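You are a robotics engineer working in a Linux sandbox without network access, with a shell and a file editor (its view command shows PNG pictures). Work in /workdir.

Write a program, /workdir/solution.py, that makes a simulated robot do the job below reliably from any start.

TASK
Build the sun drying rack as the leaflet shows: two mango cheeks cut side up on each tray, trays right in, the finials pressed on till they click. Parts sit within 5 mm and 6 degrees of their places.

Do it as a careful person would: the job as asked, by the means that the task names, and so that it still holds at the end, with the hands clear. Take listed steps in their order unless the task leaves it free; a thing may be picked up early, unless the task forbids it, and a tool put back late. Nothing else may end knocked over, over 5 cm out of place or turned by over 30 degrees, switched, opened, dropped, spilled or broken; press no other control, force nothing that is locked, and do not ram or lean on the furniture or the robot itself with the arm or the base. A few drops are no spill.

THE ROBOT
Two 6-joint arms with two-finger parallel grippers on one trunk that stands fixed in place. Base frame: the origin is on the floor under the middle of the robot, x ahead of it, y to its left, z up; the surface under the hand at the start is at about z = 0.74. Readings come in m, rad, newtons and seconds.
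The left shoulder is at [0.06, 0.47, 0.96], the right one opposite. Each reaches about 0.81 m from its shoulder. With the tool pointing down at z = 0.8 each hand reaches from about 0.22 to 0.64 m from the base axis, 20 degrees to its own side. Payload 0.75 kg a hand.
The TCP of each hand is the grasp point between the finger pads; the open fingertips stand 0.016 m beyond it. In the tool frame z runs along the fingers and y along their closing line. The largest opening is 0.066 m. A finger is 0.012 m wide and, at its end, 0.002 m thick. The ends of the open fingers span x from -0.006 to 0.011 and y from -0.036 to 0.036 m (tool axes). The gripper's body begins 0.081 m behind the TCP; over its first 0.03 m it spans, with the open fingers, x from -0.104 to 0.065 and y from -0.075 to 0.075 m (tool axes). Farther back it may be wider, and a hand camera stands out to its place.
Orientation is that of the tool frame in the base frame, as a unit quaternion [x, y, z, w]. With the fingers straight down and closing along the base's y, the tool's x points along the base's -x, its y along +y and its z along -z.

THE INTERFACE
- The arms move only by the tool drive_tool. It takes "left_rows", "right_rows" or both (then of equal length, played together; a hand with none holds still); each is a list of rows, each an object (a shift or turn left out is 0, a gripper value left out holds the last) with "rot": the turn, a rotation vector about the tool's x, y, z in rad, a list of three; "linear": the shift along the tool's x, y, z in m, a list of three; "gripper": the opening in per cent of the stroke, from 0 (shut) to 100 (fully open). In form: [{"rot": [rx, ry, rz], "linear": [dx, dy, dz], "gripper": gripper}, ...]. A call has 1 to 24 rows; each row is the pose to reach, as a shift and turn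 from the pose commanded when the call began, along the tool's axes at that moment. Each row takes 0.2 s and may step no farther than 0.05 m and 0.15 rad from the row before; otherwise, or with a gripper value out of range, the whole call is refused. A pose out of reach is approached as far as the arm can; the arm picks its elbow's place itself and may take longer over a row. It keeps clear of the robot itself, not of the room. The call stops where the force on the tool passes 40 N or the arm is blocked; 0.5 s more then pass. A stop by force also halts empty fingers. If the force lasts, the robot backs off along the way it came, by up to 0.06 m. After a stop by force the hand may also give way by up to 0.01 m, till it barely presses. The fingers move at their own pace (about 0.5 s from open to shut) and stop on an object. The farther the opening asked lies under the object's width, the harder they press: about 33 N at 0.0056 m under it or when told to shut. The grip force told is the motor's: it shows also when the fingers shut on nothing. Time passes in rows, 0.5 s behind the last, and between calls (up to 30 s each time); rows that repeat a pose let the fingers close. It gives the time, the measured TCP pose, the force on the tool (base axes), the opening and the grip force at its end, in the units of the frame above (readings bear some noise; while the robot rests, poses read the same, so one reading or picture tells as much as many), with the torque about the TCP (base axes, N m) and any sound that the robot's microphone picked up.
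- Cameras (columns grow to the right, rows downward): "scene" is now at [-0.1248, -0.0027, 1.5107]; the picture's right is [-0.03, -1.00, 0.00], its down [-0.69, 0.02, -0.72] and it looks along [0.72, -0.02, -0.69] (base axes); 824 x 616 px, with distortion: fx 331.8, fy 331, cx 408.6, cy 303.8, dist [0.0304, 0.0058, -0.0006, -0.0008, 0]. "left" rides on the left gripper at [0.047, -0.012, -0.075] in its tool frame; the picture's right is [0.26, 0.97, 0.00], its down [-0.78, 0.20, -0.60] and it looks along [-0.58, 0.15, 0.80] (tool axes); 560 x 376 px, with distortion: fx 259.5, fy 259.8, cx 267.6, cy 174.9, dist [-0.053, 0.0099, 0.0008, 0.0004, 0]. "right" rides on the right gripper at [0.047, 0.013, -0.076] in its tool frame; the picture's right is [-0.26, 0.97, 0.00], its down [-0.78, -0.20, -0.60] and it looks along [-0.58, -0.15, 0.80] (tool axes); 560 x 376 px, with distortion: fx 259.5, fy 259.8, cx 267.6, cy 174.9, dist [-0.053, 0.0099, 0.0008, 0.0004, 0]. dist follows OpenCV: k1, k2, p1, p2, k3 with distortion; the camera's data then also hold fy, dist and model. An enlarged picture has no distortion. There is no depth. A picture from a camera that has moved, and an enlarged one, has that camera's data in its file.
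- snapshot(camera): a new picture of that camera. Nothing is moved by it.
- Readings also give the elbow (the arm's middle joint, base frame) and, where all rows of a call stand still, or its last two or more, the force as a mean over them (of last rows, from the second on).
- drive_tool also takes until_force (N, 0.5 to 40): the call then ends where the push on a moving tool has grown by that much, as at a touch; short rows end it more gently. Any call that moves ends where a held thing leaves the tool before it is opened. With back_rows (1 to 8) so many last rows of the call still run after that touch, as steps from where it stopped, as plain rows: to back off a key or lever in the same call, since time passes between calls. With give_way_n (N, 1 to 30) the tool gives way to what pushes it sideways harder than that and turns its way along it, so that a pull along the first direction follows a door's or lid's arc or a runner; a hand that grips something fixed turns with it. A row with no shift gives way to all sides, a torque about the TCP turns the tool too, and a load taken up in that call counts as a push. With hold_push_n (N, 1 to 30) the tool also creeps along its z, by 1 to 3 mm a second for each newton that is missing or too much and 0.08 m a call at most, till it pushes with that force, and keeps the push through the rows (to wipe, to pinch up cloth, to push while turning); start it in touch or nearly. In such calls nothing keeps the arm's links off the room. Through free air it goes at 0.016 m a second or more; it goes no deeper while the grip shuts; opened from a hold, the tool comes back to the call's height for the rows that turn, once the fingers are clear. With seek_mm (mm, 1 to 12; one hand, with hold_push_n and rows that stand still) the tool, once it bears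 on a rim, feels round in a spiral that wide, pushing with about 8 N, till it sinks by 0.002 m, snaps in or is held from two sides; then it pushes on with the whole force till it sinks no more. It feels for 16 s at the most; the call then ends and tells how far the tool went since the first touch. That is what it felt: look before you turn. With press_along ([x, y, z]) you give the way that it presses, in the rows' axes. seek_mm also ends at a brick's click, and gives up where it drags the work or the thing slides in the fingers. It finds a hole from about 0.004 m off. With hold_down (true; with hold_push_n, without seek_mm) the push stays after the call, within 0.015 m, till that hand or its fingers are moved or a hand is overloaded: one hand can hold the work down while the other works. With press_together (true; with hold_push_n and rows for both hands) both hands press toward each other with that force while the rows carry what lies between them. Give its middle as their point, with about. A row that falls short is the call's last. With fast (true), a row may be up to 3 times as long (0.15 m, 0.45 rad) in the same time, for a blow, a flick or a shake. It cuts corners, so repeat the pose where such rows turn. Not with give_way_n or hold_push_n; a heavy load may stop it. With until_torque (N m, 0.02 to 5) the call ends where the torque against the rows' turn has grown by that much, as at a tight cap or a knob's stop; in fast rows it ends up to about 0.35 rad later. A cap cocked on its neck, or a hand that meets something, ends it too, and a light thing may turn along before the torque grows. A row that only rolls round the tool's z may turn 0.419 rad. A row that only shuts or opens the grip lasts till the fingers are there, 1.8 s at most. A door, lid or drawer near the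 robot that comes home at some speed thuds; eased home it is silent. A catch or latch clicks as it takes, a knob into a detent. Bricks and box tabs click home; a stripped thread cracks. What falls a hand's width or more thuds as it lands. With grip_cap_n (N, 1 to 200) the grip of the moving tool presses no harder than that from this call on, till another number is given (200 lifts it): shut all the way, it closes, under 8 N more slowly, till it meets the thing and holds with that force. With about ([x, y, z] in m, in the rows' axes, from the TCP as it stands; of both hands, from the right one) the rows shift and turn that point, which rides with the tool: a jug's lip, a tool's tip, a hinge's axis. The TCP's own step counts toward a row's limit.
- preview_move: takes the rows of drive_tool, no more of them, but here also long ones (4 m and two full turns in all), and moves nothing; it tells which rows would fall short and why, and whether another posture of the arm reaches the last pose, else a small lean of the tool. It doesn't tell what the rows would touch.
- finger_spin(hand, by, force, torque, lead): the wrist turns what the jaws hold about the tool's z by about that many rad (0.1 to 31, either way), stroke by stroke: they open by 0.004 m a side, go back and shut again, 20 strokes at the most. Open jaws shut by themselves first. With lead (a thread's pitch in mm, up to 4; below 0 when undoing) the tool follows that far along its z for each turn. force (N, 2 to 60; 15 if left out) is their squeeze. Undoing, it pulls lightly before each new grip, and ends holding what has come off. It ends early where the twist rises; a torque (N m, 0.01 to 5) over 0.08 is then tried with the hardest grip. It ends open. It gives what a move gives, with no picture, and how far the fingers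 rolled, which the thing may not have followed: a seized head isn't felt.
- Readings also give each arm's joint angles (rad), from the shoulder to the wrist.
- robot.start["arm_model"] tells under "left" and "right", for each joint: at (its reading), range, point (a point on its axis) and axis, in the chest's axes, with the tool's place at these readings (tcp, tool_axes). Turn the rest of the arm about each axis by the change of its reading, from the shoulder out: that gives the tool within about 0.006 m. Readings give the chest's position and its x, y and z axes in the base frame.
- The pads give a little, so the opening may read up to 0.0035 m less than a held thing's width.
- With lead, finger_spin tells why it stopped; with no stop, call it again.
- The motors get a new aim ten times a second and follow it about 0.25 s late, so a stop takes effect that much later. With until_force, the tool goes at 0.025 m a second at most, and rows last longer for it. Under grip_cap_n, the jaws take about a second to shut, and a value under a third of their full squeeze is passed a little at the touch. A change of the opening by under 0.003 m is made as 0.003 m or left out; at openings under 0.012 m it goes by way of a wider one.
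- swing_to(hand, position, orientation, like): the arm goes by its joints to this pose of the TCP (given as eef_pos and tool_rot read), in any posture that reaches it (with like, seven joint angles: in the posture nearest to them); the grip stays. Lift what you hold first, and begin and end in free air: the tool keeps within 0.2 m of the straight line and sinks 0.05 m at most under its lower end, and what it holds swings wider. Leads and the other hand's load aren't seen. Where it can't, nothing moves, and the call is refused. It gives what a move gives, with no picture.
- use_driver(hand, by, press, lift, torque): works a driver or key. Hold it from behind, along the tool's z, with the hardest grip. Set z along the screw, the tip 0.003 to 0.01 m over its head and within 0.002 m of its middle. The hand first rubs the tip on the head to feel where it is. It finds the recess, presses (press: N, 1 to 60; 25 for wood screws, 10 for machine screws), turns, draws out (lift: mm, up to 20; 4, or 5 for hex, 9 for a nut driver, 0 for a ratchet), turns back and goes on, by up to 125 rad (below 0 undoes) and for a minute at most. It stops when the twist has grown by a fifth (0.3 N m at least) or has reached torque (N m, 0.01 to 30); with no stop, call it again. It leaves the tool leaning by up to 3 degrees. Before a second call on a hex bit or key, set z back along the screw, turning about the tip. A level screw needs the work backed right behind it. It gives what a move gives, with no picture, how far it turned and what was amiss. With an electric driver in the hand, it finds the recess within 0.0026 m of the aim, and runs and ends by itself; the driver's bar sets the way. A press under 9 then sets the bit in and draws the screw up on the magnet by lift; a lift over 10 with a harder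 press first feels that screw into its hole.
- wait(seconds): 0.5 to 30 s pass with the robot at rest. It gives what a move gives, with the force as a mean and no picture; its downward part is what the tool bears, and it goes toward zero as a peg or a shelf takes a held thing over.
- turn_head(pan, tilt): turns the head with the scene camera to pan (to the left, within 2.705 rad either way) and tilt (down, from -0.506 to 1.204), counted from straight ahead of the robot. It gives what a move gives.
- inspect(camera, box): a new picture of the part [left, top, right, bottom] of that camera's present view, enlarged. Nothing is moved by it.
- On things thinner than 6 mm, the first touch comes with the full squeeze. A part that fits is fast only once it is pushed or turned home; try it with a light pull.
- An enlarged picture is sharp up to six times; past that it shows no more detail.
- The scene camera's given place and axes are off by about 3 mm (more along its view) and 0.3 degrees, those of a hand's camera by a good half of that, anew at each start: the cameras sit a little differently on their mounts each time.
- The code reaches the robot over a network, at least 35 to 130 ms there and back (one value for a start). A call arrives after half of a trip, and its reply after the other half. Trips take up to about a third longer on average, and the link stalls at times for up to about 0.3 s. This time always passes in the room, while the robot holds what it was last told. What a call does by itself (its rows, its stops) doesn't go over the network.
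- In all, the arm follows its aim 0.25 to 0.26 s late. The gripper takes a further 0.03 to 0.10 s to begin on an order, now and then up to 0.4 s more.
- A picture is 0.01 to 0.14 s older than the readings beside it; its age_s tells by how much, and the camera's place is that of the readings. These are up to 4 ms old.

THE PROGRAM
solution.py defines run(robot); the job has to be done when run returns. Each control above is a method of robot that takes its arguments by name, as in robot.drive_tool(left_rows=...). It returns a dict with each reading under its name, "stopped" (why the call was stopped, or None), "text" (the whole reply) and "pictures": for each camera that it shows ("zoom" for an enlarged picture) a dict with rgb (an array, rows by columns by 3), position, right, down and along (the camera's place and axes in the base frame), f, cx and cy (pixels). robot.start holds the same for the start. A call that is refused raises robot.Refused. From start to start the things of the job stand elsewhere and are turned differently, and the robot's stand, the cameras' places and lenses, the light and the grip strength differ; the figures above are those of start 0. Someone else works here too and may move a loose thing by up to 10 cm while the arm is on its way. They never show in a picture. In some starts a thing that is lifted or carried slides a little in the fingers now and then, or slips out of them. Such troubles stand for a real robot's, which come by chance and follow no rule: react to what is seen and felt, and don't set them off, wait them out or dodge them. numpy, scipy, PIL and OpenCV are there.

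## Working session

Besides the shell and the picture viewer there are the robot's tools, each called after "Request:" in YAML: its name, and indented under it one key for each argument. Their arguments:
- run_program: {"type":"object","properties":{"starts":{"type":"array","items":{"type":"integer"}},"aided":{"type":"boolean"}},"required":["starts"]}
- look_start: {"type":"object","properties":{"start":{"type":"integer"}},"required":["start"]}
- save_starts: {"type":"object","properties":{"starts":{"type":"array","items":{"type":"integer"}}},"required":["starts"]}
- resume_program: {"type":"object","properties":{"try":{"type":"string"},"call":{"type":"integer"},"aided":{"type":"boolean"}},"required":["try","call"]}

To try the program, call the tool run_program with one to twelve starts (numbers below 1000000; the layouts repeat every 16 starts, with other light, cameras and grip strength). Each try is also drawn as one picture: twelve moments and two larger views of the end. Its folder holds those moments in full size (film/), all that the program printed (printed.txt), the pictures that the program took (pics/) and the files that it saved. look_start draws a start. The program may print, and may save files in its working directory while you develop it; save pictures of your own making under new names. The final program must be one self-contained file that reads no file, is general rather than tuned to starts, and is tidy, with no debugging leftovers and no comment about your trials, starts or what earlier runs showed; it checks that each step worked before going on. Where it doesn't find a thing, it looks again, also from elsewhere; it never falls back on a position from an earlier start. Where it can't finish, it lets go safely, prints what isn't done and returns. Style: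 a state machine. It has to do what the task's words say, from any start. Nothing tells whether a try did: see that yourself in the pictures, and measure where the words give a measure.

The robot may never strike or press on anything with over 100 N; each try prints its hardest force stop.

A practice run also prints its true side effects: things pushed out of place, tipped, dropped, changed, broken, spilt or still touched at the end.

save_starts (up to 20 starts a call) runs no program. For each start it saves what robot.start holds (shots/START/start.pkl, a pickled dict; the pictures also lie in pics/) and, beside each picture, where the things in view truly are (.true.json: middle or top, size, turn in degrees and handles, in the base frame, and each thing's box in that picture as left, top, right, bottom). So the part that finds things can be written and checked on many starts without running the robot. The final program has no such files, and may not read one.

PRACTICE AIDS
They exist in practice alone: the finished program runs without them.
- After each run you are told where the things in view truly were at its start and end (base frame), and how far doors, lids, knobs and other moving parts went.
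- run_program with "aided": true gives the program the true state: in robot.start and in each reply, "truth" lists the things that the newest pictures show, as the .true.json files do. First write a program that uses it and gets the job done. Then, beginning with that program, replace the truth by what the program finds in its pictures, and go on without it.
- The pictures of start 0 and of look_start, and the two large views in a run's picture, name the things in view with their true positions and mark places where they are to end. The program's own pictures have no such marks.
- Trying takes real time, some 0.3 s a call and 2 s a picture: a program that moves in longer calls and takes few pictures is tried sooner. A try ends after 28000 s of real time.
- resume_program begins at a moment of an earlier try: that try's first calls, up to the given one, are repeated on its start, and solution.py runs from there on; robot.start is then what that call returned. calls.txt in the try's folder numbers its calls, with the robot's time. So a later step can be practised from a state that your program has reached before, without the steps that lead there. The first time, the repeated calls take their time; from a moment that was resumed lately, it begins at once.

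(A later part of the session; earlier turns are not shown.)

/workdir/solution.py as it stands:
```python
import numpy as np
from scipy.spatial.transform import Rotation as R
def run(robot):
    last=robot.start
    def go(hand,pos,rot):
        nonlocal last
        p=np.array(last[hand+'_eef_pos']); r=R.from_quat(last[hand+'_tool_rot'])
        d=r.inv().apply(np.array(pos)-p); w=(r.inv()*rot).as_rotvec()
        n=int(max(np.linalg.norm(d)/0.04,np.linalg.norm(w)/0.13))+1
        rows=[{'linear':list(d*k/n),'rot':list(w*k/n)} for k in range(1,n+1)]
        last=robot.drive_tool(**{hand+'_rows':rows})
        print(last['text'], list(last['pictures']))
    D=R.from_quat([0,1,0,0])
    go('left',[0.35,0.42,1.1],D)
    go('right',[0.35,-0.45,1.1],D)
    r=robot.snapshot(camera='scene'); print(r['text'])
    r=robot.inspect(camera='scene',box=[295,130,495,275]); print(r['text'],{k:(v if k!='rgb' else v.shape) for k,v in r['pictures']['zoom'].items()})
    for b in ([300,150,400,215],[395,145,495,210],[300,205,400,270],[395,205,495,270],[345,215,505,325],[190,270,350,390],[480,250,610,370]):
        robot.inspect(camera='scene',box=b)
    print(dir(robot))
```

```bash
cd /workdir; cat > tile.py <<'E'
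import sys
from PIL import Image
def tile(paths,out,cols=2,scale=1.0):
    ims=[Image.open(p).convert('RGB') for p in paths]
    ims=[i.resize((int(i.width*scale),int(i.height*scale)),Image.LANCZOS) for i in ims]
    w=max(i.width for i in ims);h=max(i.height for i in ims)
    rows=(len(ims)+cols-1)//cols
    W=Image.new('RGB',(w*cols,h*rows))
    for k,i in enumerate(ims): W.paste(i,((k%cols)*w,(k//cols)*h))
    W.save(out)
if __name__=='__main__':
    tile(sys.argv[4:],sys.argv[1],int(sys.argv[2]),float(sys.argv[3]))
E
python3 tile.py pics/a.png 2 1 runs/002_start12/pics/00[5-8]_zoom.png; python3 tile.py pics/b.png 2 1 runs/002_start12/pics/004_zoom.png runs/002_start12/pics/009_zoom.png runs/002_start12/pics/01?_zoom.png
```

```text
(no output)
```

View /workdir/pics/a.png

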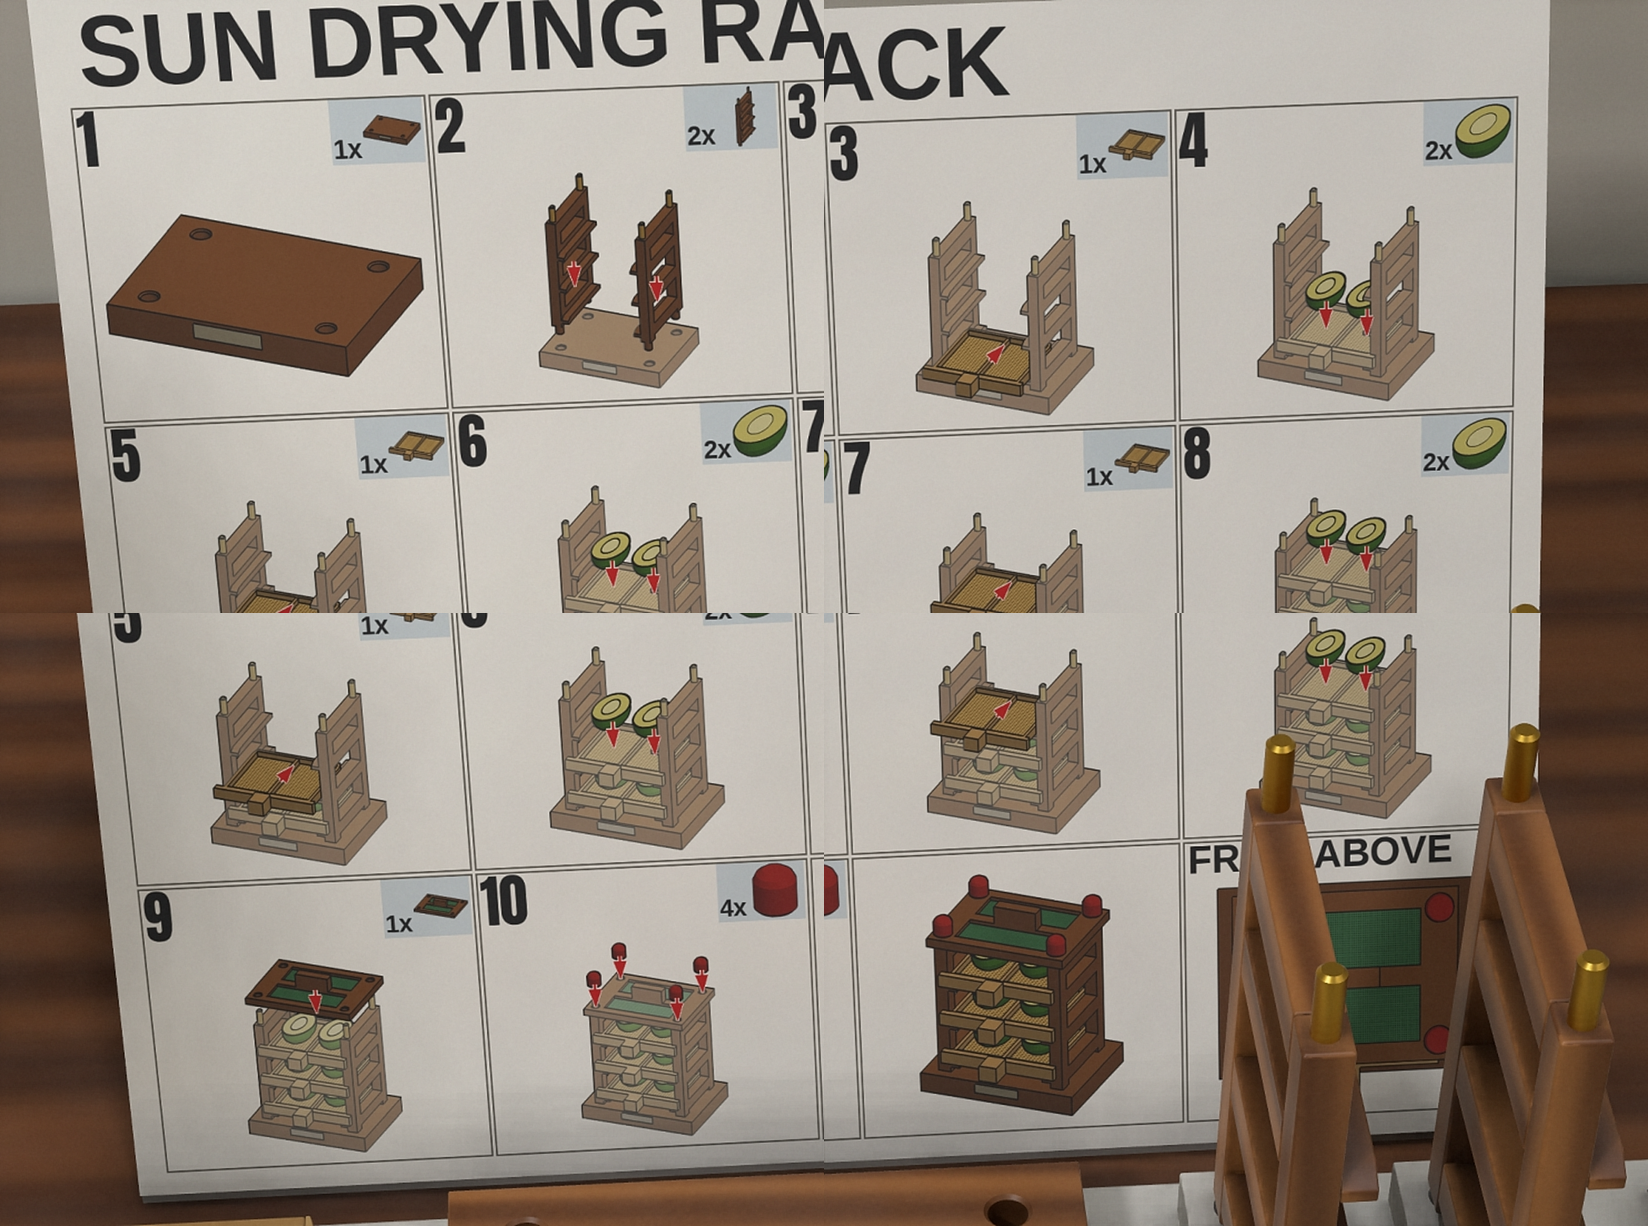

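View /workdir/pics/b.png

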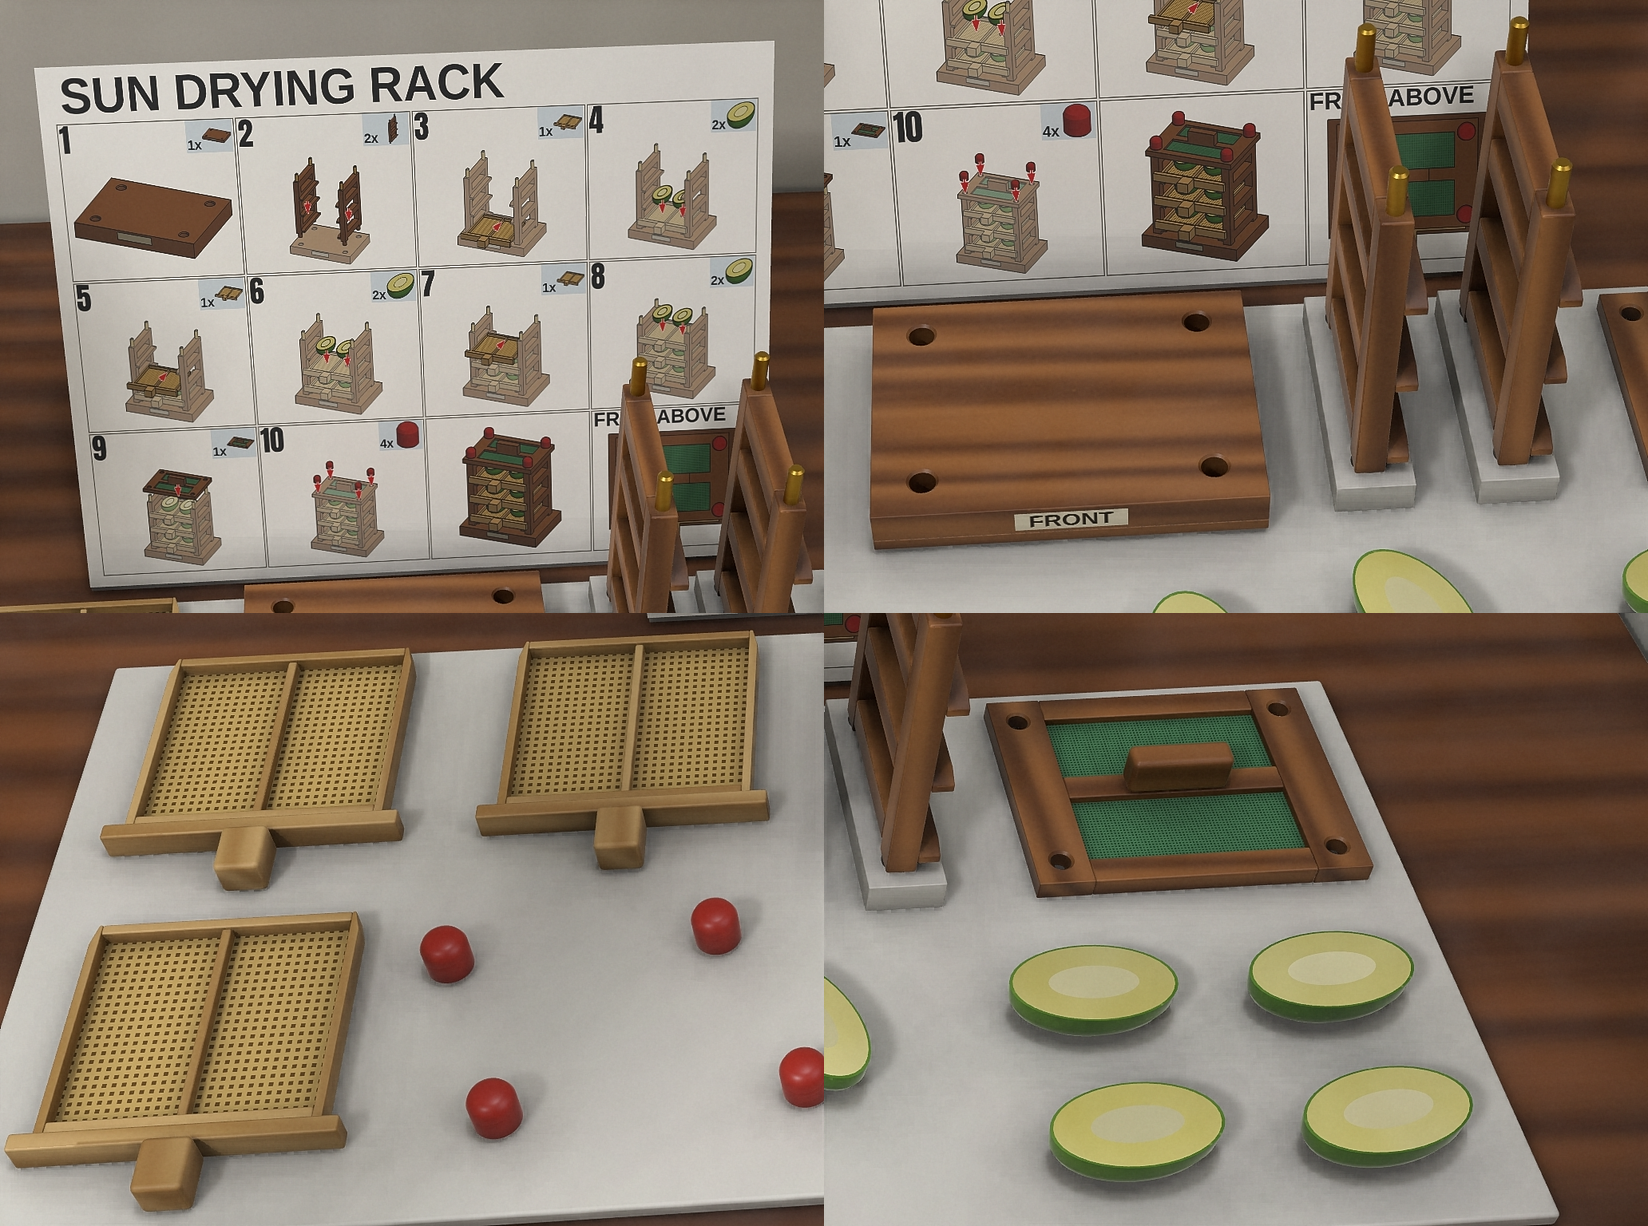

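```bash
cd /workdir
cat > geo.py <<'E'
import json, numpy as np, cv2
from PIL import Image
np.set_printoptions(precision=4,suppress=True,linewidth=160)
def load(path):
    d=json.load(open(path.replace('.png','.json')))
    d['rgb']=np.array(Image.open(path).convert('RGB'))
    for k in('position','right','down','along'): d[k]=np.array(d[k])
    return d
def ray(p,u,v):
    x=(u-p['cx'])/p['f'];y=(v-p['cy'])/p.get('fy',p['f'])
    if 'dist' in p:
        x,y=cv2.undistortPoints(np.array([[[x,y]]],float),np.eye(3),np.array(p['dist'],float))[0,0]
    return p['right']*x+p['down']*y+p['along']
def onplane(p,u,v,val,ax=2):
    d=ray(p,u,v); return p['position']+d*(val-p['position'][ax])/d[ax]
E
python3 - <<'E'
from geo import *
p=load('runs/002_start12/pics/009_zoom.png')
for u,v in [(874,548),(1268,527),(1336,508),(1415,504),(1479,503),(1558,497)]: print('foot',onplane(p,u-824,v,0.748))
x=onplane(p,874-824,548,0.748)[0]
for u,v in [(870,518),(1270,499)]: print('front top',onplane(p,u-824,v,x,0))
for u,v in [(873,309),(1241,291),(1270,499),(870,518),(921,336),(1196,322),(1214,467),(921,482),(907,482),(937,482)]: print(onplane(p,u-824,v,0.768))
for u,v in [(1367,31),(1399,174),(1519,24),(1561,165)]: print('pin',onplane(p,u-824,v,0.935))
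p=load('runs/002_start12/pics/011_zoom.png')
for u,v in [(985,703),(1296,688),(1372,864),(1035,884),(1017,722),(1277,709),(1335,845),(1060,860)]: print('roof',onplane(p,u-824,v-613,0.758))
p=load('runs/002_start12/pics/010_zoom.png')
for u,v in [(101,926),(357,912),(9,1136),(338,1115),(6,1150),(346,1131),(130,1183),(190,1179)]: print('tray',onplane(p,u,v-613,0.764))
E
```

```text
foot [0.5019 0.0778 0.748 ]
foot [ 0.5027 -0.0982  0.748 ]
foot [ 0.5119 -0.13    0.748 ]
foot [ 0.5119 -0.1659  0.748 ]
foot [ 0.5106 -0.1949  0.748 ]
foot [ 0.5119 -0.2312  0.748 ]
front top [0.5019 0.0776 0.7686]
front top [ 0.5019 -0.0982  0.7681]
[0.6335 0.0787 0.768 ]
[ 0.6344 -0.0976  0.768 ]
[ 0.502  -0.0983  0.768 ]
[0.5024 0.0776 0.768 ]
[0.6138 0.0558 0.768 ]
[ 0.6147 -0.0743  0.768 ]
[ 0.5224 -0.0752  0.768 ]
[0.522  0.0554 0.768 ]
[0.5224 0.0616 0.768 ]
[0.5215 0.0483 0.768 ]
pin [ 0.6139 -0.1435  0.935 ]
pin [ 0.5229 -0.1443  0.935 ]
pin [ 0.6145 -0.2078  0.935 ]
pin [ 0.5241 -0.2086  0.935 ]
roof [ 0.6315 -0.272   0.758 ]
roof [ 0.6321 -0.4277  0.758 ]
roof [ 0.5148 -0.4284  0.758 ]
roof [ 0.5127 -0.2712  0.758 ]
roof [ 0.6173 -0.2849  0.758 ]
roof [ 0.618 -0.414  0.758]
roof [ 0.5275 -0.415   0.758 ]
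roof [ 0.5265 -0.2858  0.758 ]
tray [0.468  0.3898 0.764 ]
tray [0.4686 0.2819 0.764 ]
tray [0.3639 0.4009 0.764 ]
tray [0.3654 0.2727 0.764 ]
tray [0.3574 0.4003 0.764 ]
tray [0.3576 0.2683 0.764 ]
tray [0.3391 0.3482 0.764 ]
tray [0.3394 0.3253 0.764 ]
```

```bash
cd /workdir; cat > mlib.py <<'E'
import numpy as np, pickle
from scipy.spatial.transform import Rotation as R
np.set_printoptions(precision=4,suppress=True,linewidth=160)
DOWN=R.from_quat([0,1,0,0])
def ori(yaw=0,pitch=0,roll=0):
    # pitch>0: fingers lean forward
    return R.from_euler('z',yaw,degrees=True)*R.from_euler('y',-pitch,degrees=True)*R.from_euler('x',roll,degrees=True)*DOWN
class Bot:
    def __init__(s,robot):
        s.r=robot; s.last=robot.start; s.log=[]
        s.cmd={h:s.meas(h) for h in('left','right')}
    def meas(s,h): return np.array(s.last[h+'_eef_pos']),R.from_quat(s.last[h+'_tool_rot'])
    def go(s,h,pos,rot,grip=None,step=0.04,hold=0,**kw):
        p,r=s.cmd[h]
        d=r.inv().apply(np.array(pos)-p); w=(r.inv()*rot).as_rotvec()
        n=min(24-hold,int(max(np.linalg.norm(d)/step,np.linalg.norm(w)/0.14))+1)
        rows=[{'linear':list(d*k/n),'rot':list(w*k/n)} for k in list(range(1,n+1))+[n]*hold]
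        if grip is not None:
            for x in rows: x['gripper']=grip
        s.last=s.r.drive_tool(**{h+'_rows':rows},**kw)
        s.cmd[h]=(np.array(pos,float),rot)
        s.rep(h)
    def rep(s,h):
        m,mr=s.meas(h); p,r=s.cmd[h]
        print(h[0],'t',s.last['t'],'cmd',p,'err',((m-p)*1e3).round(1),np.degrees((mr*r.inv()).as_rotvec()).round(1),'F',s.last[h+'_wrist_force'],s.last[h+'_opening'],s.last['stopped'] or '')
    def shot(s,cam,box=None,tag=''):
        r=s.r.snapshot(camera=cam) if box is None else s.r.inspect(camera=cam,box=list(map(float,box)))
        p=list(r['pictures'].values())[0]
        s.log.append(dict(tag=tag,cam=cam,pic=p,read={k:v for k,v in s.last.items() if k not in('pictures',)},keys=[k for k in r],truth=r.get('truth')))
        return p
    def save(s): pickle.dump(s.log,open('log.pkl','wb'))
def proj(p,X):
    d=np.array(X)-p['position']; z=d@p['along']
    return np.array([p['cx']+p['f']*(d@p['right'])/z,p['cy']+p['f']*(d@p['down'])/z])
E
cat mlib.py > solution.py; cat >> solution.py <<'E'
def run(robot):
    b=Bot(robot); sc=robot.start['pictures']['scene']
    b.go('right',[0.35,-0.45,1.1],ori())
    def zoom(X,w):
        u,v=proj(sc,X); b.shot('scene',[u-w,v-w*.75,u+w,v+w*.75])
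    # gripper views (tool z perpendicular to the view)
    P=np.array([0.40,0.05,1.0])
    b.go('left',P,ori(0,-40)); zoom(P+[0.04,0,0.05],110)
    b.go('left',P,ori(0,-40)*R.from_euler('z',90,degrees=True)); zoom(P+[0.04,0,0.05],110)
    b.go('left',P,ori(0,-40)*R.from_euler('z',0,degrees=True),grip=0); zoom(P+[0.04,0,0.05],110)
    b.go('left',P,ori(),grip=100)
    b.go('left',[0.35,0.42,1.1],ori())
    # hand views of the base
    for h,s in(('left',1),('right',-1)):
        for pos,o in [([0.42,0.0,0.92],ori()),([0.42,0.0,0.85],ori()),([0.45,0.0,1.0],ori(0,-20)),([0.42,0.1*s,0.95],ori(-30*s)),([0.42,-0.08*s,0.98],ori(20*s)),([0.36,0.0,0.87],ori(0,30)),([0.36,0.2*s,0.98],ori(0,0)),([0.36,0.3*s,0.95],ori(0,-20))]:
            b.go(h,pos,o); b.shot(h)
        p=np.array([0.45,0.25*s,0.9]); b.go(h,p,ori())
        for ax in range(3):
            for d in (1,1,1,1,2,2,-1,-1,-1,-1,-2,-2,-4):
                p=p.copy(); p[ax]+=d*1e-3
                if h=='left': b.go(h,p,ori())
        b.go(h,[0.35,0.42*s,1.1],ori())
    print(b.log[-1]['keys']); b.save()
E
```

```text
(no output)
```

Request:
run_program:
  starts: [12]

```text
start 12: the program ran to its end; ended at 78 s after 84 calls; force stops 0; side effects: none; picture: runs/003_start12/film.png
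truly, at the start (base frame, m): ladder side middle [0.575, -0.157, 0.842], turned -90.0 degrees; ladder side middle [0.575, -0.222, 0.842], turned -90.0 degrees; cane tray middle [0.573, 0.168, 0.757], turned -90.0 degrees; mango cheek middle [0.419, -0.067, 0.759], turned -78.0 degrees; mango cheek middle [0.438, -0.16, 0.759], turned -63.0 degrees; cane tray middle [0.573, 0.333, 0.757], turned -90.0 degrees; mango cheek middle [0.372, -0.287, 0.759], turned 5.0 degrees; mango cheek middle [0.447, -0.287, 0.759], turned 0.0 degrees; cane tray middle [0.411, 0.333, 0.757], turned -90.0 degrees; mango cheek middle [0.372, -0.392, 0.759], turned 10.0 degrees; mango cheek middle [0.447, -0.392, 0.759], turned 5.0 degrees; net roof middle [0.575, -0.359, 0.763], turned -90.0 degrees; red finial middle [0.375, 0.208, 0.758], turned -90.0 degrees; red finial middle [0.455, 0.237, 0.758], turned -58.0 degrees; red finial middle [0.381, 0.083, 0.758], turned 162.0 degrees; red finial middle [0.462, 0.123, 0.758], turned 39.0 degrees
truly, at the end (base frame, m): ladder side middle [0.575, -0.157, 0.842], turned -90.0 degrees; ladder side middle [0.575, -0.222, 0.842], turned -90.0 degrees; cane tray middle [0.573, 0.168, 0.757], turned -90.0 degrees; mango cheek middle [0.426, 0.012, 0.759], turned -102.0 degrees; mango cheek middle [0.438, -0.16, 0.759], turned -63.0 degrees; cane tray middle [0.573, 0.333, 0.757], turned -90.0 degrees; mango cheek middle [0.372, -0.287, 0.759], turned 5.0 degrees; mango cheek middle [0.44, -0.292, 0.759], turned -5.0 degrees; cane tray middle [0.411, 0.333, 0.757], turned -90.0 degrees; mango cheek middle [0.372, -0.392, 0.759], turned 10.0 degrees; mango cheek middle [0.447, -0.392, 0.759], turned 5.0 degrees; net roof middle [0.575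, -0.359, 0.763], turned -90.0 degrees; red finial middle [0.375, 0.208, 0.758], turned -90.0 degrees; red finial middle [0.455, 0.237, 0.758], turned -58.0 degrees; red finial middle [0.381, 0.083, 0.758], turned 162.0 degrees; red finial middle [0.462, 0.123, 0.758], turned 39.0 degrees
8. ] [  0.1 -22.4  -1.6] F [-3.3, 2.4, -1.7] 0.0661 
l t 50.1 cmd [0.446 0.246 0.902] err [ 23.9  26.5 -48.5] [  0.1 -22.4  -1.6] F [-2.3, 2.5, -0.9] 0.0661 
l t 50.9 cmd [0.446 0.246 0.903] err [ 23.7  26.7 -49.5] [  0.1 -22.4  -1.6] F [-1.9, 2.5, -1.8] 0.0661 
l t 51.6 cmd [0.446 0.246 0.904] err [ 23.5  26.9 -50.4] [  0.2 -22.3  -1.6] F [-1.7, 2.1, -2.9] 0.0661 
l t 52.4 cmd [0.446 0.246 0.906] err [ 23.2  27.  -52.4] [  0.3 -22.1  -1.4] F [1.8, 0.2, -3.7] 0.0661 
l t 53.1 cmd [0.446 0.246 0.908] err [ 22.4  26.8 -54.4] [  0.5 -22.   -1.5] F [3.5, -1.3, -5.0] 0.0661 
l t 53.9 cmd [0.446 0.246 0.907] err [ 22.2  26.9 -53.3] [  0.5 -22.   -1.4] F [2.9, -1.9, -4.0] 0.0661 
l t 54.6 cmd [0.446 0.246 0.906] err [ 22.3  26.8 -52.2] [  0.5 -22.   -1.4] F [3.4, -1.9, -2.3] 0.0661 
l t 55.4 cmd [0.446 0.246 0.905] err [ 22.3  26.8 -51.1] [  0.5 -22.   -1.4] F [-0.4, 1.0, -2.6] 0.0661 
l t 56.1 cmd [0.446 0.246 0.904] err [ 22.6  26.5 -49.9] [  0.3 -22.1  -1.4] F [1.1, -0.7, -1.2] 0.0661 
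l t 56.9 cmd [0.446 0.246 0.902] err [ 23.5  25.9 -47.7] [  0.2 -22.3  -1.6] F [-0.3, 0.1, -1.1] 0.0661 
l t 57.6 cmd [0.446 0.246 0.9  ] err [ 24.   25.4 -45.5] [  0.1 -22.5  -1.6] F [-2.2, 1.4, 1.2] 0.0661 
l t 58.4 cmd [0.446 0.246 0.896] err [ 25.4  24.7 -40.9] [  0.  -23.   -1.6] F [-5.4, 3.0, 2.3] 0.0661 
l t 60.5 cmd [0.35 0.42 1.1 ] err [-36.   26.5 -98.5] [ -0.3 -23.   -1.8] F [6.6, -1.4, 0.7] 0.0661 
r t 63.9 cmd [0.42 0.   0.92] err [ -0.7 -10.4  10.3] [ 0.5 -0.3  0. ] F [-4.4, -5.9, 0.0] 0.0661 
r t 65.0 cmd [0.42 0.   0.85] err [ -3.2 -13.4  -7.1] [-1.3  1.1  0. ] F [7.9, 9.7, -0.4] 0.0661 
r t 66.1 cmd [0.45 0.   1.  ] err [ -26.6   -9.4 -117.4] [  0.2 -17.   -0.2] F [-6.0, -7.3, -0.5] 0.0661 
r t 68.0 cmd [ 0.42 -0.1   0.95] err [ -13.5  -12.5 -138.9] [ -1.3 -15.5   0.2] F [7.5, 9.8, -3.3] 0.0661 
r t 70.2 cmd [0.42 0.08 0.98] err [ -17.1  -21.  -125.3] [ -0.1 -17.2   2.5] F [-2.6, -6.3, 1.1] 0.0661 
r t 72.1 cmd [0.36 0.   0.87] err [  27.2   -6.2 -102.9] [  2.  -19.7   3.2] F [1.8, 4.9, 21.4] 0.0661 
r t 73.9 cmd [ 0.36 -0.2   0.98] err [  -5.9  -21.2 -150.2] [ -0.7 -16.7   2.9] F [5.1, 6.1, -4.2] 0.0661 
r t 75.1 cmd [ 0.36 -0.3   0.95] err [   3.9  -20.6 -138.5] [  0.3 -17.    2.3] F [-7.5, -3.4, 1.1] 0.0661 
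r t 76.3 cmd [ 0.45 -0.25  0.9 ] err [   9.6  -21.3 -111. ] [  0.1 -16.    1.8] F [-6.6, -4.1, 3.6] 0.0661 
r t 78.4 cmd [ 0.35 -0.42  1.1 ] err [ -29.5  -21.4 -152.3] [  0.2 -16.5   2.4] F [8.2, 2.2, 0.0] 0.0661 
['stopped', 'text', 'taken', 'pictures']
```

```bash
cd /workdir; head -42 runs/003_start12/printed.txt | cut -c1-150; ls runs/003_start12 runs/003_start12/pics | head -30; python3 - <<'E'
import pickle
L=pickle.load(open('/workdir/runs/003_start12/log.pkl','rb'))
for l in L[3:14]:
    t=l['read']['text'].split('\n')
    print([x for x in t if not x.startswith(('left_','right_','chest','head'))], l['read'][l['cam']+'_joint angles'])
E
```

```text
r t 2.2 cmd [ 0.35 -0.45  1.1 ] err [ 0.2  1.  -8.1] [0.2 1.8 0.1] F [-1.1, -0.1, -6.6] 0.0661 
l t 3.6 cmd [0.4  0.05 1.  ] err [-15.8   6.5 -11. ] [ -2.7 -18.1   1.7] F [-9.5, 4.0, -9.9] 0.0661 
l t 6.6 cmd [0.4  0.05 1.  ] err [-21.2  16.  -23.2] [  0.8 -14.8   0.4] F [-0.2, -0.9, -5.4] 0.0661 
l t 9.7 cmd [0.4  0.05 1.  ] err [-15.8   6.2 -10.3] [ -3.2 -17.8   1.7] F [-5.0, -0.2, -7.1] 0.0 
l t 11.3 cmd [0.4  0.05 1.  ] err [-22.5  17.9 -20.5] [  1.4 -14.   -0.1] F [8.0, -10.6, 1.9] 0.0661 
l t 13.9 cmd [0.35 0.42 1.1 ] err [-44.8  17.2 -26.4] [ -0.3 -15.3  -0.1] F [5.9, -1.8, 3.1] 0.0661 
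l t 16.8 cmd [0.42 0.   0.92] err [-3.9 22.4  2.6] [  0.1 -15.5  -0.2] F [-6.7, 11.5, -1.6] 0.0661 
l t 17.8 cmd [0.42 0.   0.85] err [15.2 17.2  9.8] [ -0.2 -15.6  -0.2] F [0.5, -1.9, 3.6] 0.0661 
l t 19.3 cmd [0.45 0.   1.  ] err [-21.7  19.9 -52.9] [  0.3 -23.    0.2] F [-5.7, 7.1, -1.0] 0.0661 
l t 21.0 cmd [0.42 0.1  0.95] err [ -0.8  16.9 -72.2] [  0.9 -22.1   0.4] F [6.4, -8.0, -2.4] 0.0661 
l t 23.0 cmd [ 0.42 -0.08  0.98] err [-10.6  27.8 -63.8] [  0.7 -23.3  -2.2] F [-3.9, 8.1, -0.2] 0.0661 
l t 24.9 cmd [0.36 0.   0.87] err [ 40.1  30.5 -81.6] [  0.8 -22.6  -0.9] F [1.8, -5.8, -1.8] 0.0661 
l t 26.7 cmd [0.36 0.2  0.98] err [  3.   25.5 -90.7] [  0.7 -23.   -2.4] F [5.4, -5.5, -3.4] 0.0661 
l t 27.9 cmd [0.36 0.3  0.95] err [ 13.6  25.6 -78.9] [ -0.4 -23.7  -2.3] F [-5.9, 3.5, 0.4] 0.0661 
l t 29.1 cmd [0.45 0.25 0.9 ] err [ 22.7  27.4 -40.6] [  0.  -22.6  -1.3] F [-5.7, 3.7, 2.1] 0.0661 
l t 29.8 cmd [0.451 0.25  0.9  ] err [ 24.3  26.4 -39.8] [ -0.1 -23.   -1.5] F [-7.0, 3.7, 1.4] 0.0661 
l t 30.6 cmd [0.452 0.25  0.9  ] err [ 24.9  25.2 -39.3] [ -0.2 -23.1  -1.4] F [-7.6, 3.5, 0.7] 0.0661 
l t 31.3 cmd [0.453 0.25  0.9  ] err [ 24.6  24.6 -38.6] [ -0.2 -23.2  -1.5] F [-6.5, 4.0, 0.5] 0.0661 
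l t 32.1 cmd [0.454 0.25  0.9  ] err [ 24.4  24.3 -37.8] [ -0.2 -23.2  -1.5] F [-8.2, 3.5, 0.6] 0.0661 
l t 32.8 cmd [0.456 0.25  0.9  ] err [ 24.2  23.8 -37.5] [ -0.2 -23.2  -1.5] F [-7.1, 3.7, 1.2] 0.0661 
l t 33.6 cmd [0.458 0.25  0.9  ] err [ 24.   23.8 -37.1] [ -0.2 -23.2  -1.5] F [-7.7, 3.9, 0.0] 0.0661 
l t 34.3 cmd [0.457 0.25  0.9  ] err [ 25.2  23.7 -37. ] [ -0.2 -23.2  -1.5] F [-6.0, 3.5, 1.6] 0.0661 
l t 35.1 cmd [0.456 0.25  0.9  ] err [ 26.3  23.7 -37. ] [ -0.2 -23.2  -1.5] F [-3.4, 0.9, 1.1] 0.0661 
l t 35.8 cmd [0.455 0.25  0.9  ] err [ 27.3  23.7 -37.1] [ -0.2 -23.2  -1.5] F [0.5, 0.5, 1.7] 0.0661 
l t 36.6 cmd [0.454 0.25  0.9  ] err [ 28.   23.9 -37.5] [ -0.2 -23.2  -1.5] F [2.8, -1.5, 2.3] 0.0661 
l t 37.3 cmd [0.452 0.25  0.9  ] err [ 28.5  24.8 -39.4] [ -0.2 -23.1  -1.4] F [3.7, -1.5, 1.9] 0.0661 
l t 38.1 cmd [0.45 0.25 0.9 ] err [ 27.8  25.1 -42. ] [ -0.1 -23.   -1.5] F [4.1, -2.1, 1.7] 0.0661 
l t 38.8 cmd [0.446 0.25  0.9  ] err [ 27.8  25.5 -46.1] [  0.1 -22.6  -1.4] F [4.8, -2.4, 0.3] 0.0661 
l t 39.6 cmd [0.446 0.251 0.9  ] err [ 26.4  25.1 -47.2] [  0.1 -22.5  -1.5] F [5.1, -3.0, 0.9] 0.0661 
l t 40.3 cmd [0.446 0.252 0.9  ] err [ 26.3  24.2 -47.3] [  0.2 -22.4  -1.5] F [2.6, -2.0, 0.4] 0.0661 
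l t 41.1 cmd [0.446 0.253 0.9  ] err [ 26.8  23.6 -47.2] [  0.2 -22.5  -1.5] F [4.3, -3.3, -0.5] 0.0661 
l t 41.8 cmd [0.446 0.254 0.9  ] err [ 26.4  23.4 -47.9] [  0.2 -22.4  -1.6] F [4.8, -2.8, -0.1] 0.0661 
l t 42.6 cmd [0.446 0.256 0.9  ] err [ 26.9  23.7 -48.2] [  0.2 -22.4  -1.6] F [4.7, -3.1, -2.0] 0.0661 
l t 43.4 cmd [0.446 0.258 0.9  ] err [ 26.8  24.3 -49.5] [  0.3 -22.3  -1.6] F [5.9, -3.8, -1.7] 0.0661 
l t 44.1 cmd [0.446 0.257 0.9  ] err [ 26.8  25.5 -49.5] [  0.3 -22.3  -1.5] F [3.6, -2.4, -2.2] 0.0661 
l t 44.9 cmd [0.446 0.256 0.9  ] err [ 26.7  26.5 -49.5] [  0.3 -22.3  -1.5] F [2.3, -0.9, -2.0] 0.0661 
l t 45.6 cmd [0.446 0.255 0.9  ] err [ 26.4  26.8 -49.4] [  0.2 -22.3  -1.5] F [2.5, -0.7, -1.6] 0.0661 
l t 46.4 cmd [0.446 0.254 0.9  ] err [ 25.7  26.1 -49.3] [  0.2 -22.3  -1.5] F [0.1, 0.0, -1.8] 0.0661 
l t 47.1 cmd [0.446 0.252 0.9  ] err [ 24.8  26.8 -49.4] [  0.2 -22.3  -1.5] F [-2.9, 2.7, -1.6] 0.0661 
l t 47.9 cmd [0.446 0.25  0.9  ] err [ 25.   27.3 -48.3] [  0.2 -22.4  -1.5] F [-3.8, 3.1, -1.5] 0.0661 
l t 48.6 cmd [0.446 0.246 0.9  ] err [ 24.3  27.1 -47.2] [  0.1 -22.5  -1.5] F [-3.2, 3.3, -0.5] 0.0661 
l t 49.4 cmd [0.446 0.246 0.901] err [ 23.9  26.6 -48. ] [  0.1 -22.4  -1.6] F [-3.3, 2.4, -1.7] 0.0661 
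runs/003_start12:
calls.txt
film
film.png
log.pkl
pics
printed.txt
solution.py

runs/003_start12/pics:
000_left.json
000_left.png
000_right.json
000_right.png
000_scene.json
000_scene.png
003_zoom.json
003_zoom.png
006_zoom.json
006_zoom.png
008_zoom.json
008_zoom.png
013_left.json
013_left.png
015_left.json
015_left.png
018_left.json
018_left.png
020_left.json
020_left.png
['t: 16.8', "left joints allow a turn about the tool's z of: [4.014, -1.92]"] [0.976, 0.717, 0.0, 0.96, -0.23, 1.318, 1.012]
['t: 17.8', "left joints allow a turn about the tool's z of: [4.014, -1.92]"] [0.953, 0.833, 0.0, 0.96, -0.234, 1.196, 1.018]
['t: 19.3', 'left hand out of reach, approached as far as the arm can: row 3 (row 3: the arm is stretched; short by 0.021 m and 0.052 rad)', "left joints allow a turn about the tool's z of: [3.84, -2.094]"] [0.899, 1.011, 0.0, 0.297, -0.044, 1.805, 0.89]
['t: 21.0', "left joints allow a turn about the tool's z of: [3.665, -2.443]"] [0.897, 0.471, 0.0, 1.576, -0.396, 0.901, 0.597]
['t: 23.0', 'left hand out of reach, approached as far as the arm can: row 7 (row 7: the arm is stretched; short by 0.007 m and 0.035 rad)', "left joints allow a turn about the tool's z of: [4.363, -1.571]"] [1.094, 1.101, 0.0, 0.279, -0.36, 1.571, 1.367]
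['t: 24.9', "left joints allow a turn about the tool's z of: [5.061, -0.873]"] [1.178, 0.827, 0.0, 1.518, -1.276, 0.873, 2.08]
['t: 26.7', "left joints allow a turn about the tool's z of: [4.014, -1.92]"] [0.827, 0.108, 0.0, 2.098, -0.456, 0.71, 1.098]
['t: 27.9', "left joints allow a turn about the tool's z of: [3.491, -2.618]"] [0.447, 0.117, 0.0, 2.098, -0.033, 0.869, 0.428]
['t: 63.9', 'right hand out of reach, approached as far as the arm can: row 13 (row 13: the arm is stretched; short by 0.012 m and 0.0 rad)', "right joints allow a turn about the tool's z of: [2.094, -3.84]"] [0.908, 1.065, 0.0, 0.248, 0.002, 1.819, 0.906]
['t: 65.0', "right joints allow a turn about the tool's z of: [2.094, -3.84]"] [0.908, 1.016, 0.0, 0.637, 0.002, 1.518, 0.906]
['t: 66.1', 'right hand out of reach, approached as far as the arm can: row 1 (row 1: the arm is stretched; short by 0.012 m and 0.035 rad)', "right joints allow a turn about the tool's z of: [2.094, -3.84]"] [0.888, 1.124, 0.0, 0.291, 0.045, 1.756, 0.897]
```

```bash
cd /workdir; python3 tile.py pics/a.png 2 0.9 runs/003_start12/pics/00[368]_zoom.png runs/003_start12/pics/013_left.png
```

```text
(no output)
```

View /workdir/pics/a.png

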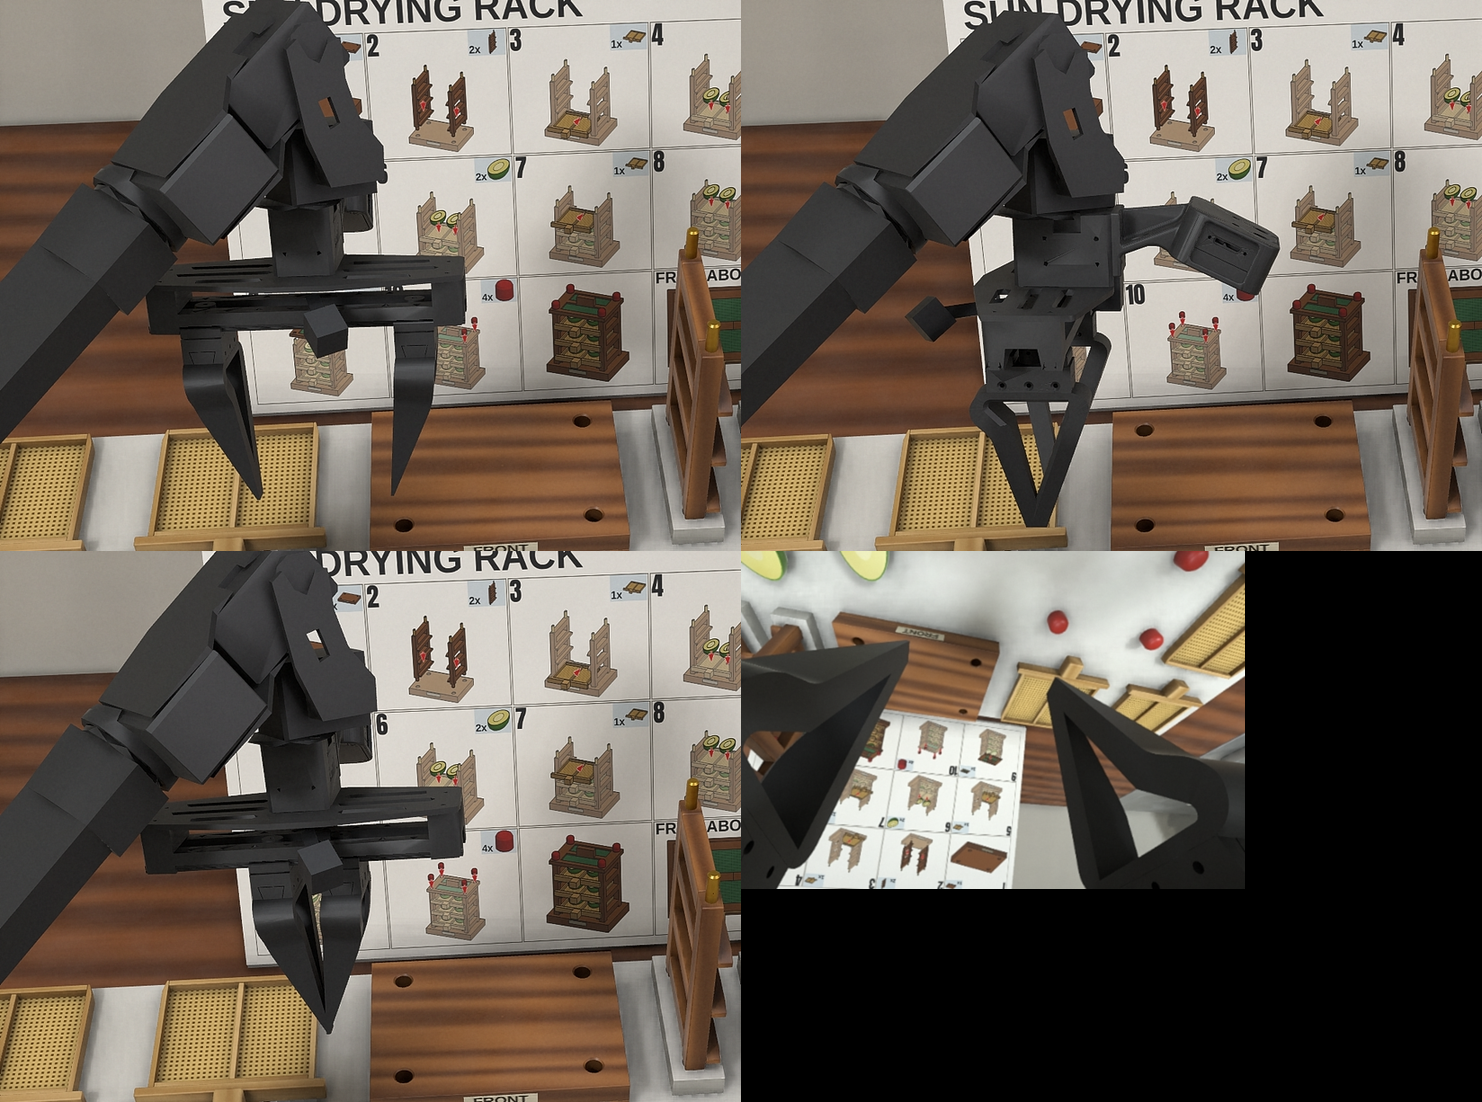

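```bash
cd /workdir
cat > kin.py <<'E'
import numpy as np
from scipy.spatial.transform import Rotation as Rot
np.set_printoptions(precision=4,suppress=True,linewidth=160)
UPPER,KNEE,FORE,HAND=0.30594,0.1974,0.300,0.1998
SIDE={'left':1,'right':-1}
def rx(a): c,s=np.cos(a),np.sin(a); return np.array([[1,0,0],[0,c,-s],[0,s,c]])
def ry(a): c,s=np.cos(a),np.sin(a); return np.array([[c,0,s],[0,1,0],[-s,0,c]])
def rz(a): c,s=np.cos(a),np.sin(a); return np.array([[c,-s,0],[s,c,0],[0,0,1]])
def pose(R=np.eye(3),p=(0,0,0)):
    T=np.eye(4);T[:3,:3]=R;T[:3,3]=p;return T
def inv(T): return pose(T[:3,:3].T,-T[:3,:3].T@T[:3,3])
def rotvec(R): return Rot.from_matrix(R).as_rotvec()
def expm(w): return Rot.from_rotvec(w).as_matrix()
def shoulder(h): return np.array([0.06,0.47*SIDE[h],0.96])
def fk(h,q):
    A=rz(q[0]); F=A@ry(q[1]+q[2])
    w=shoulder(h)+A@ry(q[1]+KNEE)[:,2]*UPPER+F[:,2]*FORE
    R=F@rz(q[3])@ry(q[4])@rz(q[5])
    return pose(R,w+R[:,2]*HAND)
def ik(h,T,flip=False):
    w=T[:3,3]-T[:3,2]*HAND-shoulder(h); d=np.linalg.norm(w)
    c=(d*d-UPPER**2-FORE**2)/(2*UPPER*FORE)
    if abs(c)>=1: return None
    e=np.arccos(c); az=np.arctan2(w[1],w[0])
    s=np.arctan2(np.hypot(w[0],w[1]),w[2])-np.arctan2(FORE*np.sin(e),UPPER+FORE*np.cos(e))
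    M=(rz(az)@ry(s+e)).T@T[:3,:3]; k=-1 if flip else 1
    return np.array([az,s-KNEE,e+KNEE,np.arctan2(k*M[1,2],k*M[0,2]),k*np.arccos(np.clip(M[2,2],-1,1)),np.arctan2(k*M[2,1],-k*M[2,0])])
def qread(h,r):
    j=r[h+'_joint angles']; m=-SIDE[h]
    return np.array([m*j[0],j[1],j[3],m*j[4],j[5],m*j[6]])
def tread(h,r): return pose(Rot.from_quat(r[h+'_tool_rot']).as_matrix(),r[h+'_eef_pos'])
def ori(yaw=0,lean=0,spin=0):
    return rz(np.radians(yaw))@ry(np.pi-np.radians(lean))@rz(np.radians(spin))
def campose(p): return pose(np.c_[p['right'],p['down'],p['along']],p['position'])
E
python3 - <<'E'
from kin import *
import pickle
L=pickle.load(open('runs/003_start12/log.pkl','rb'))
for l in L[3:]:
    h=l['cam']; r=l['read']; q=qread(h,r); T=tread(h,r); F=fk(h,q)
    C=inv(T)@campose(l['pic'])
    print(h[0],((F[:3,3]-T[:3,3])*1e3).round(1),np.degrees(rotvec(F[:3,:3]@T[:3,:3].T)).round(2),((ik(h,T)-q)*1e3).round(1),C[:3,3],rotvec(C[:3,:3]))
for i in range(16):
    d=pickle.load(open(f'shots/{i}/start.pkl','rb'))
    print([ (lambda C:(C[:3,3].round(4).tolist(),rotvec(C[:3,:3]).round(3).tolist()))(inv(tread(h,d))@campose(d['pictures'][h])) for h in SIDE]) if i<4 else 0
E
```

```text
l [ 0.  -0.1 -0.3] [-0.04  0.08 -0.08] [-0.5 -0.7  0.5  1.8  0.4 -2.1] [ 0.0461 -0.0139 -0.0747] [-0.5453 -0.4188  1.2636]
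l [-0.4 -0.3 -1.1] [ 0.06  0.13 -0.01] [ 0.4 -3.   2.6  1.4 -1.7 -0.5] [ 0.0468 -0.0133 -0.0748] [-0.5451 -0.419   1.2644]
l [ 0.3  0.3 -0.2] [ 0.03  0.05 -0.12] [-0.9 -0.1 -0.6  0.5 -0.  -2.9] [ 0.0466 -0.0129 -0.0755] [-0.5442 -0.4195  1.2652]
l [ 0.1 -0.1 -0.5] [ 0.03  0.13 -0.03] [-0.7 -1.9  2.   2.6 -1.1 -3. ] [ 0.0478 -0.0122 -0.0743] [-0.5443 -0.4175  1.2686]
l [-0.2 -0.5 -0.6] [ 0.03  0.08 -0.09] [  0.2 -11.9  22.    1.3 -10.2  -5. ] [ 0.0471 -0.0133 -0.0746] [-0.5465 -0.4181  1.2657]
l [ 0.6 -0.1 -0.7] [ 0.05  0.09 -0.1 ] [-1.6 -1.8  1.7  0.3  2.8 -2.8] [ 0.0472 -0.0129 -0.0746] [-0.5424 -0.4235  1.2677]
l [ 0.6 -0.8  0.5] [-0.13  0.04 -0.09] [-1.2 -0.8  3.2  4.3  0.4 -5.6] [ 0.0467 -0.0129 -0.0754] [-0.5421 -0.4163  1.2632]
l [ 0.6 -0.6  0.3] [-0.06  0.05  0.02] [ 0.2 -1.9  3.9  1.8 -2.4 -0.6] [ 0.0462 -0.0126 -0.0755] [-0.5434 -0.4154  1.2632]
r [-0.6  0.6 -0.7] [0.04 0.09 0.14] [-0.8 -1.  -0.5 -1.8  1.1  1.3] [ 0.046   0.0122 -0.074 ] [-0.4447 -0.5823  1.7582]
r [-0.4  0.6 -0.2] [ 0.   -0.02  0.11] [-1.3 -1.7  2.5  0.2 -0.6  0.6] [ 0.0459  0.0124 -0.0757] [-0.4523 -0.5831  1.7593]
r [ 0.1  0.3 -0.1] [0.05 0.06 0.04] [ 0.2 -8.8 17.3 -1.4 -8.4  0.2] [ 0.0461  0.0122 -0.0774] [-0.4523 -0.5802  1.7597]
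r [-0.1  0.7 -0.1] [0.15 0.06 0.07] [-0.  -0.5  0.6 -3.   1.9  2.5] [ 0.0463  0.0112 -0.0755] [-0.453  -0.5833  1.7597]
r [ 0.2  0.  -0.3] [ 0.06  0.02 -0.08] [ 0.4 -0.4  0.  -0.7  0.9 -1.4] [ 0.0455  0.013  -0.0761] [-0.4515 -0.5805  1.7638]
r [ 0.5 -0.1 -0.9] [-0.03  0.09  0.05] [ 1.6 -1.8  1.2 -0.5  2.3  1.8] [ 0.046   0.0121 -0.0745] [-0.4511 -0.5823  1.7608]
r [ 0.4  0.2 -0.3] [-0.06 -0.02  0.06] [ 0.1 -1.8  1.6  1.1 -0.3  0.5] [ 0.0459  0.0116 -0.0759] [-0.4478 -0.5817  1.7607]
r [0.3 0.1 0.2] [0.03 0.01 0.06] [ 0.3 -0.4  1.6 -0.6 -1.1  1.7] [ 0.0458  0.012  -0.0759] [-0.4487 -0.5806  1.7606]
[([0.0479, -0.0121, -0.0751], [-0.545, -0.418, 1.264]), ([0.0481, 0.0125, -0.0761], [-0.448, -0.582, 1.759])]
[([0.0472, -0.0134, -0.0752], [-0.544, -0.417, 1.265]), ([0.0462, 0.0112, -0.0761], [-0.449, -0.582, 1.76])]
[([0.0464, -0.0129, -0.0752], [-0.544, -0.416, 1.264]), ([0.0457, 0.0126, -0.0759], [-0.45, -0.584, 1.761])]
[([0.0464, -0.0129, -0.0753], [-0.544, -0.418, 1.265]), ([0.0457, 0.013, -0.076], [-0.448, -0.581, 1.76])]
```

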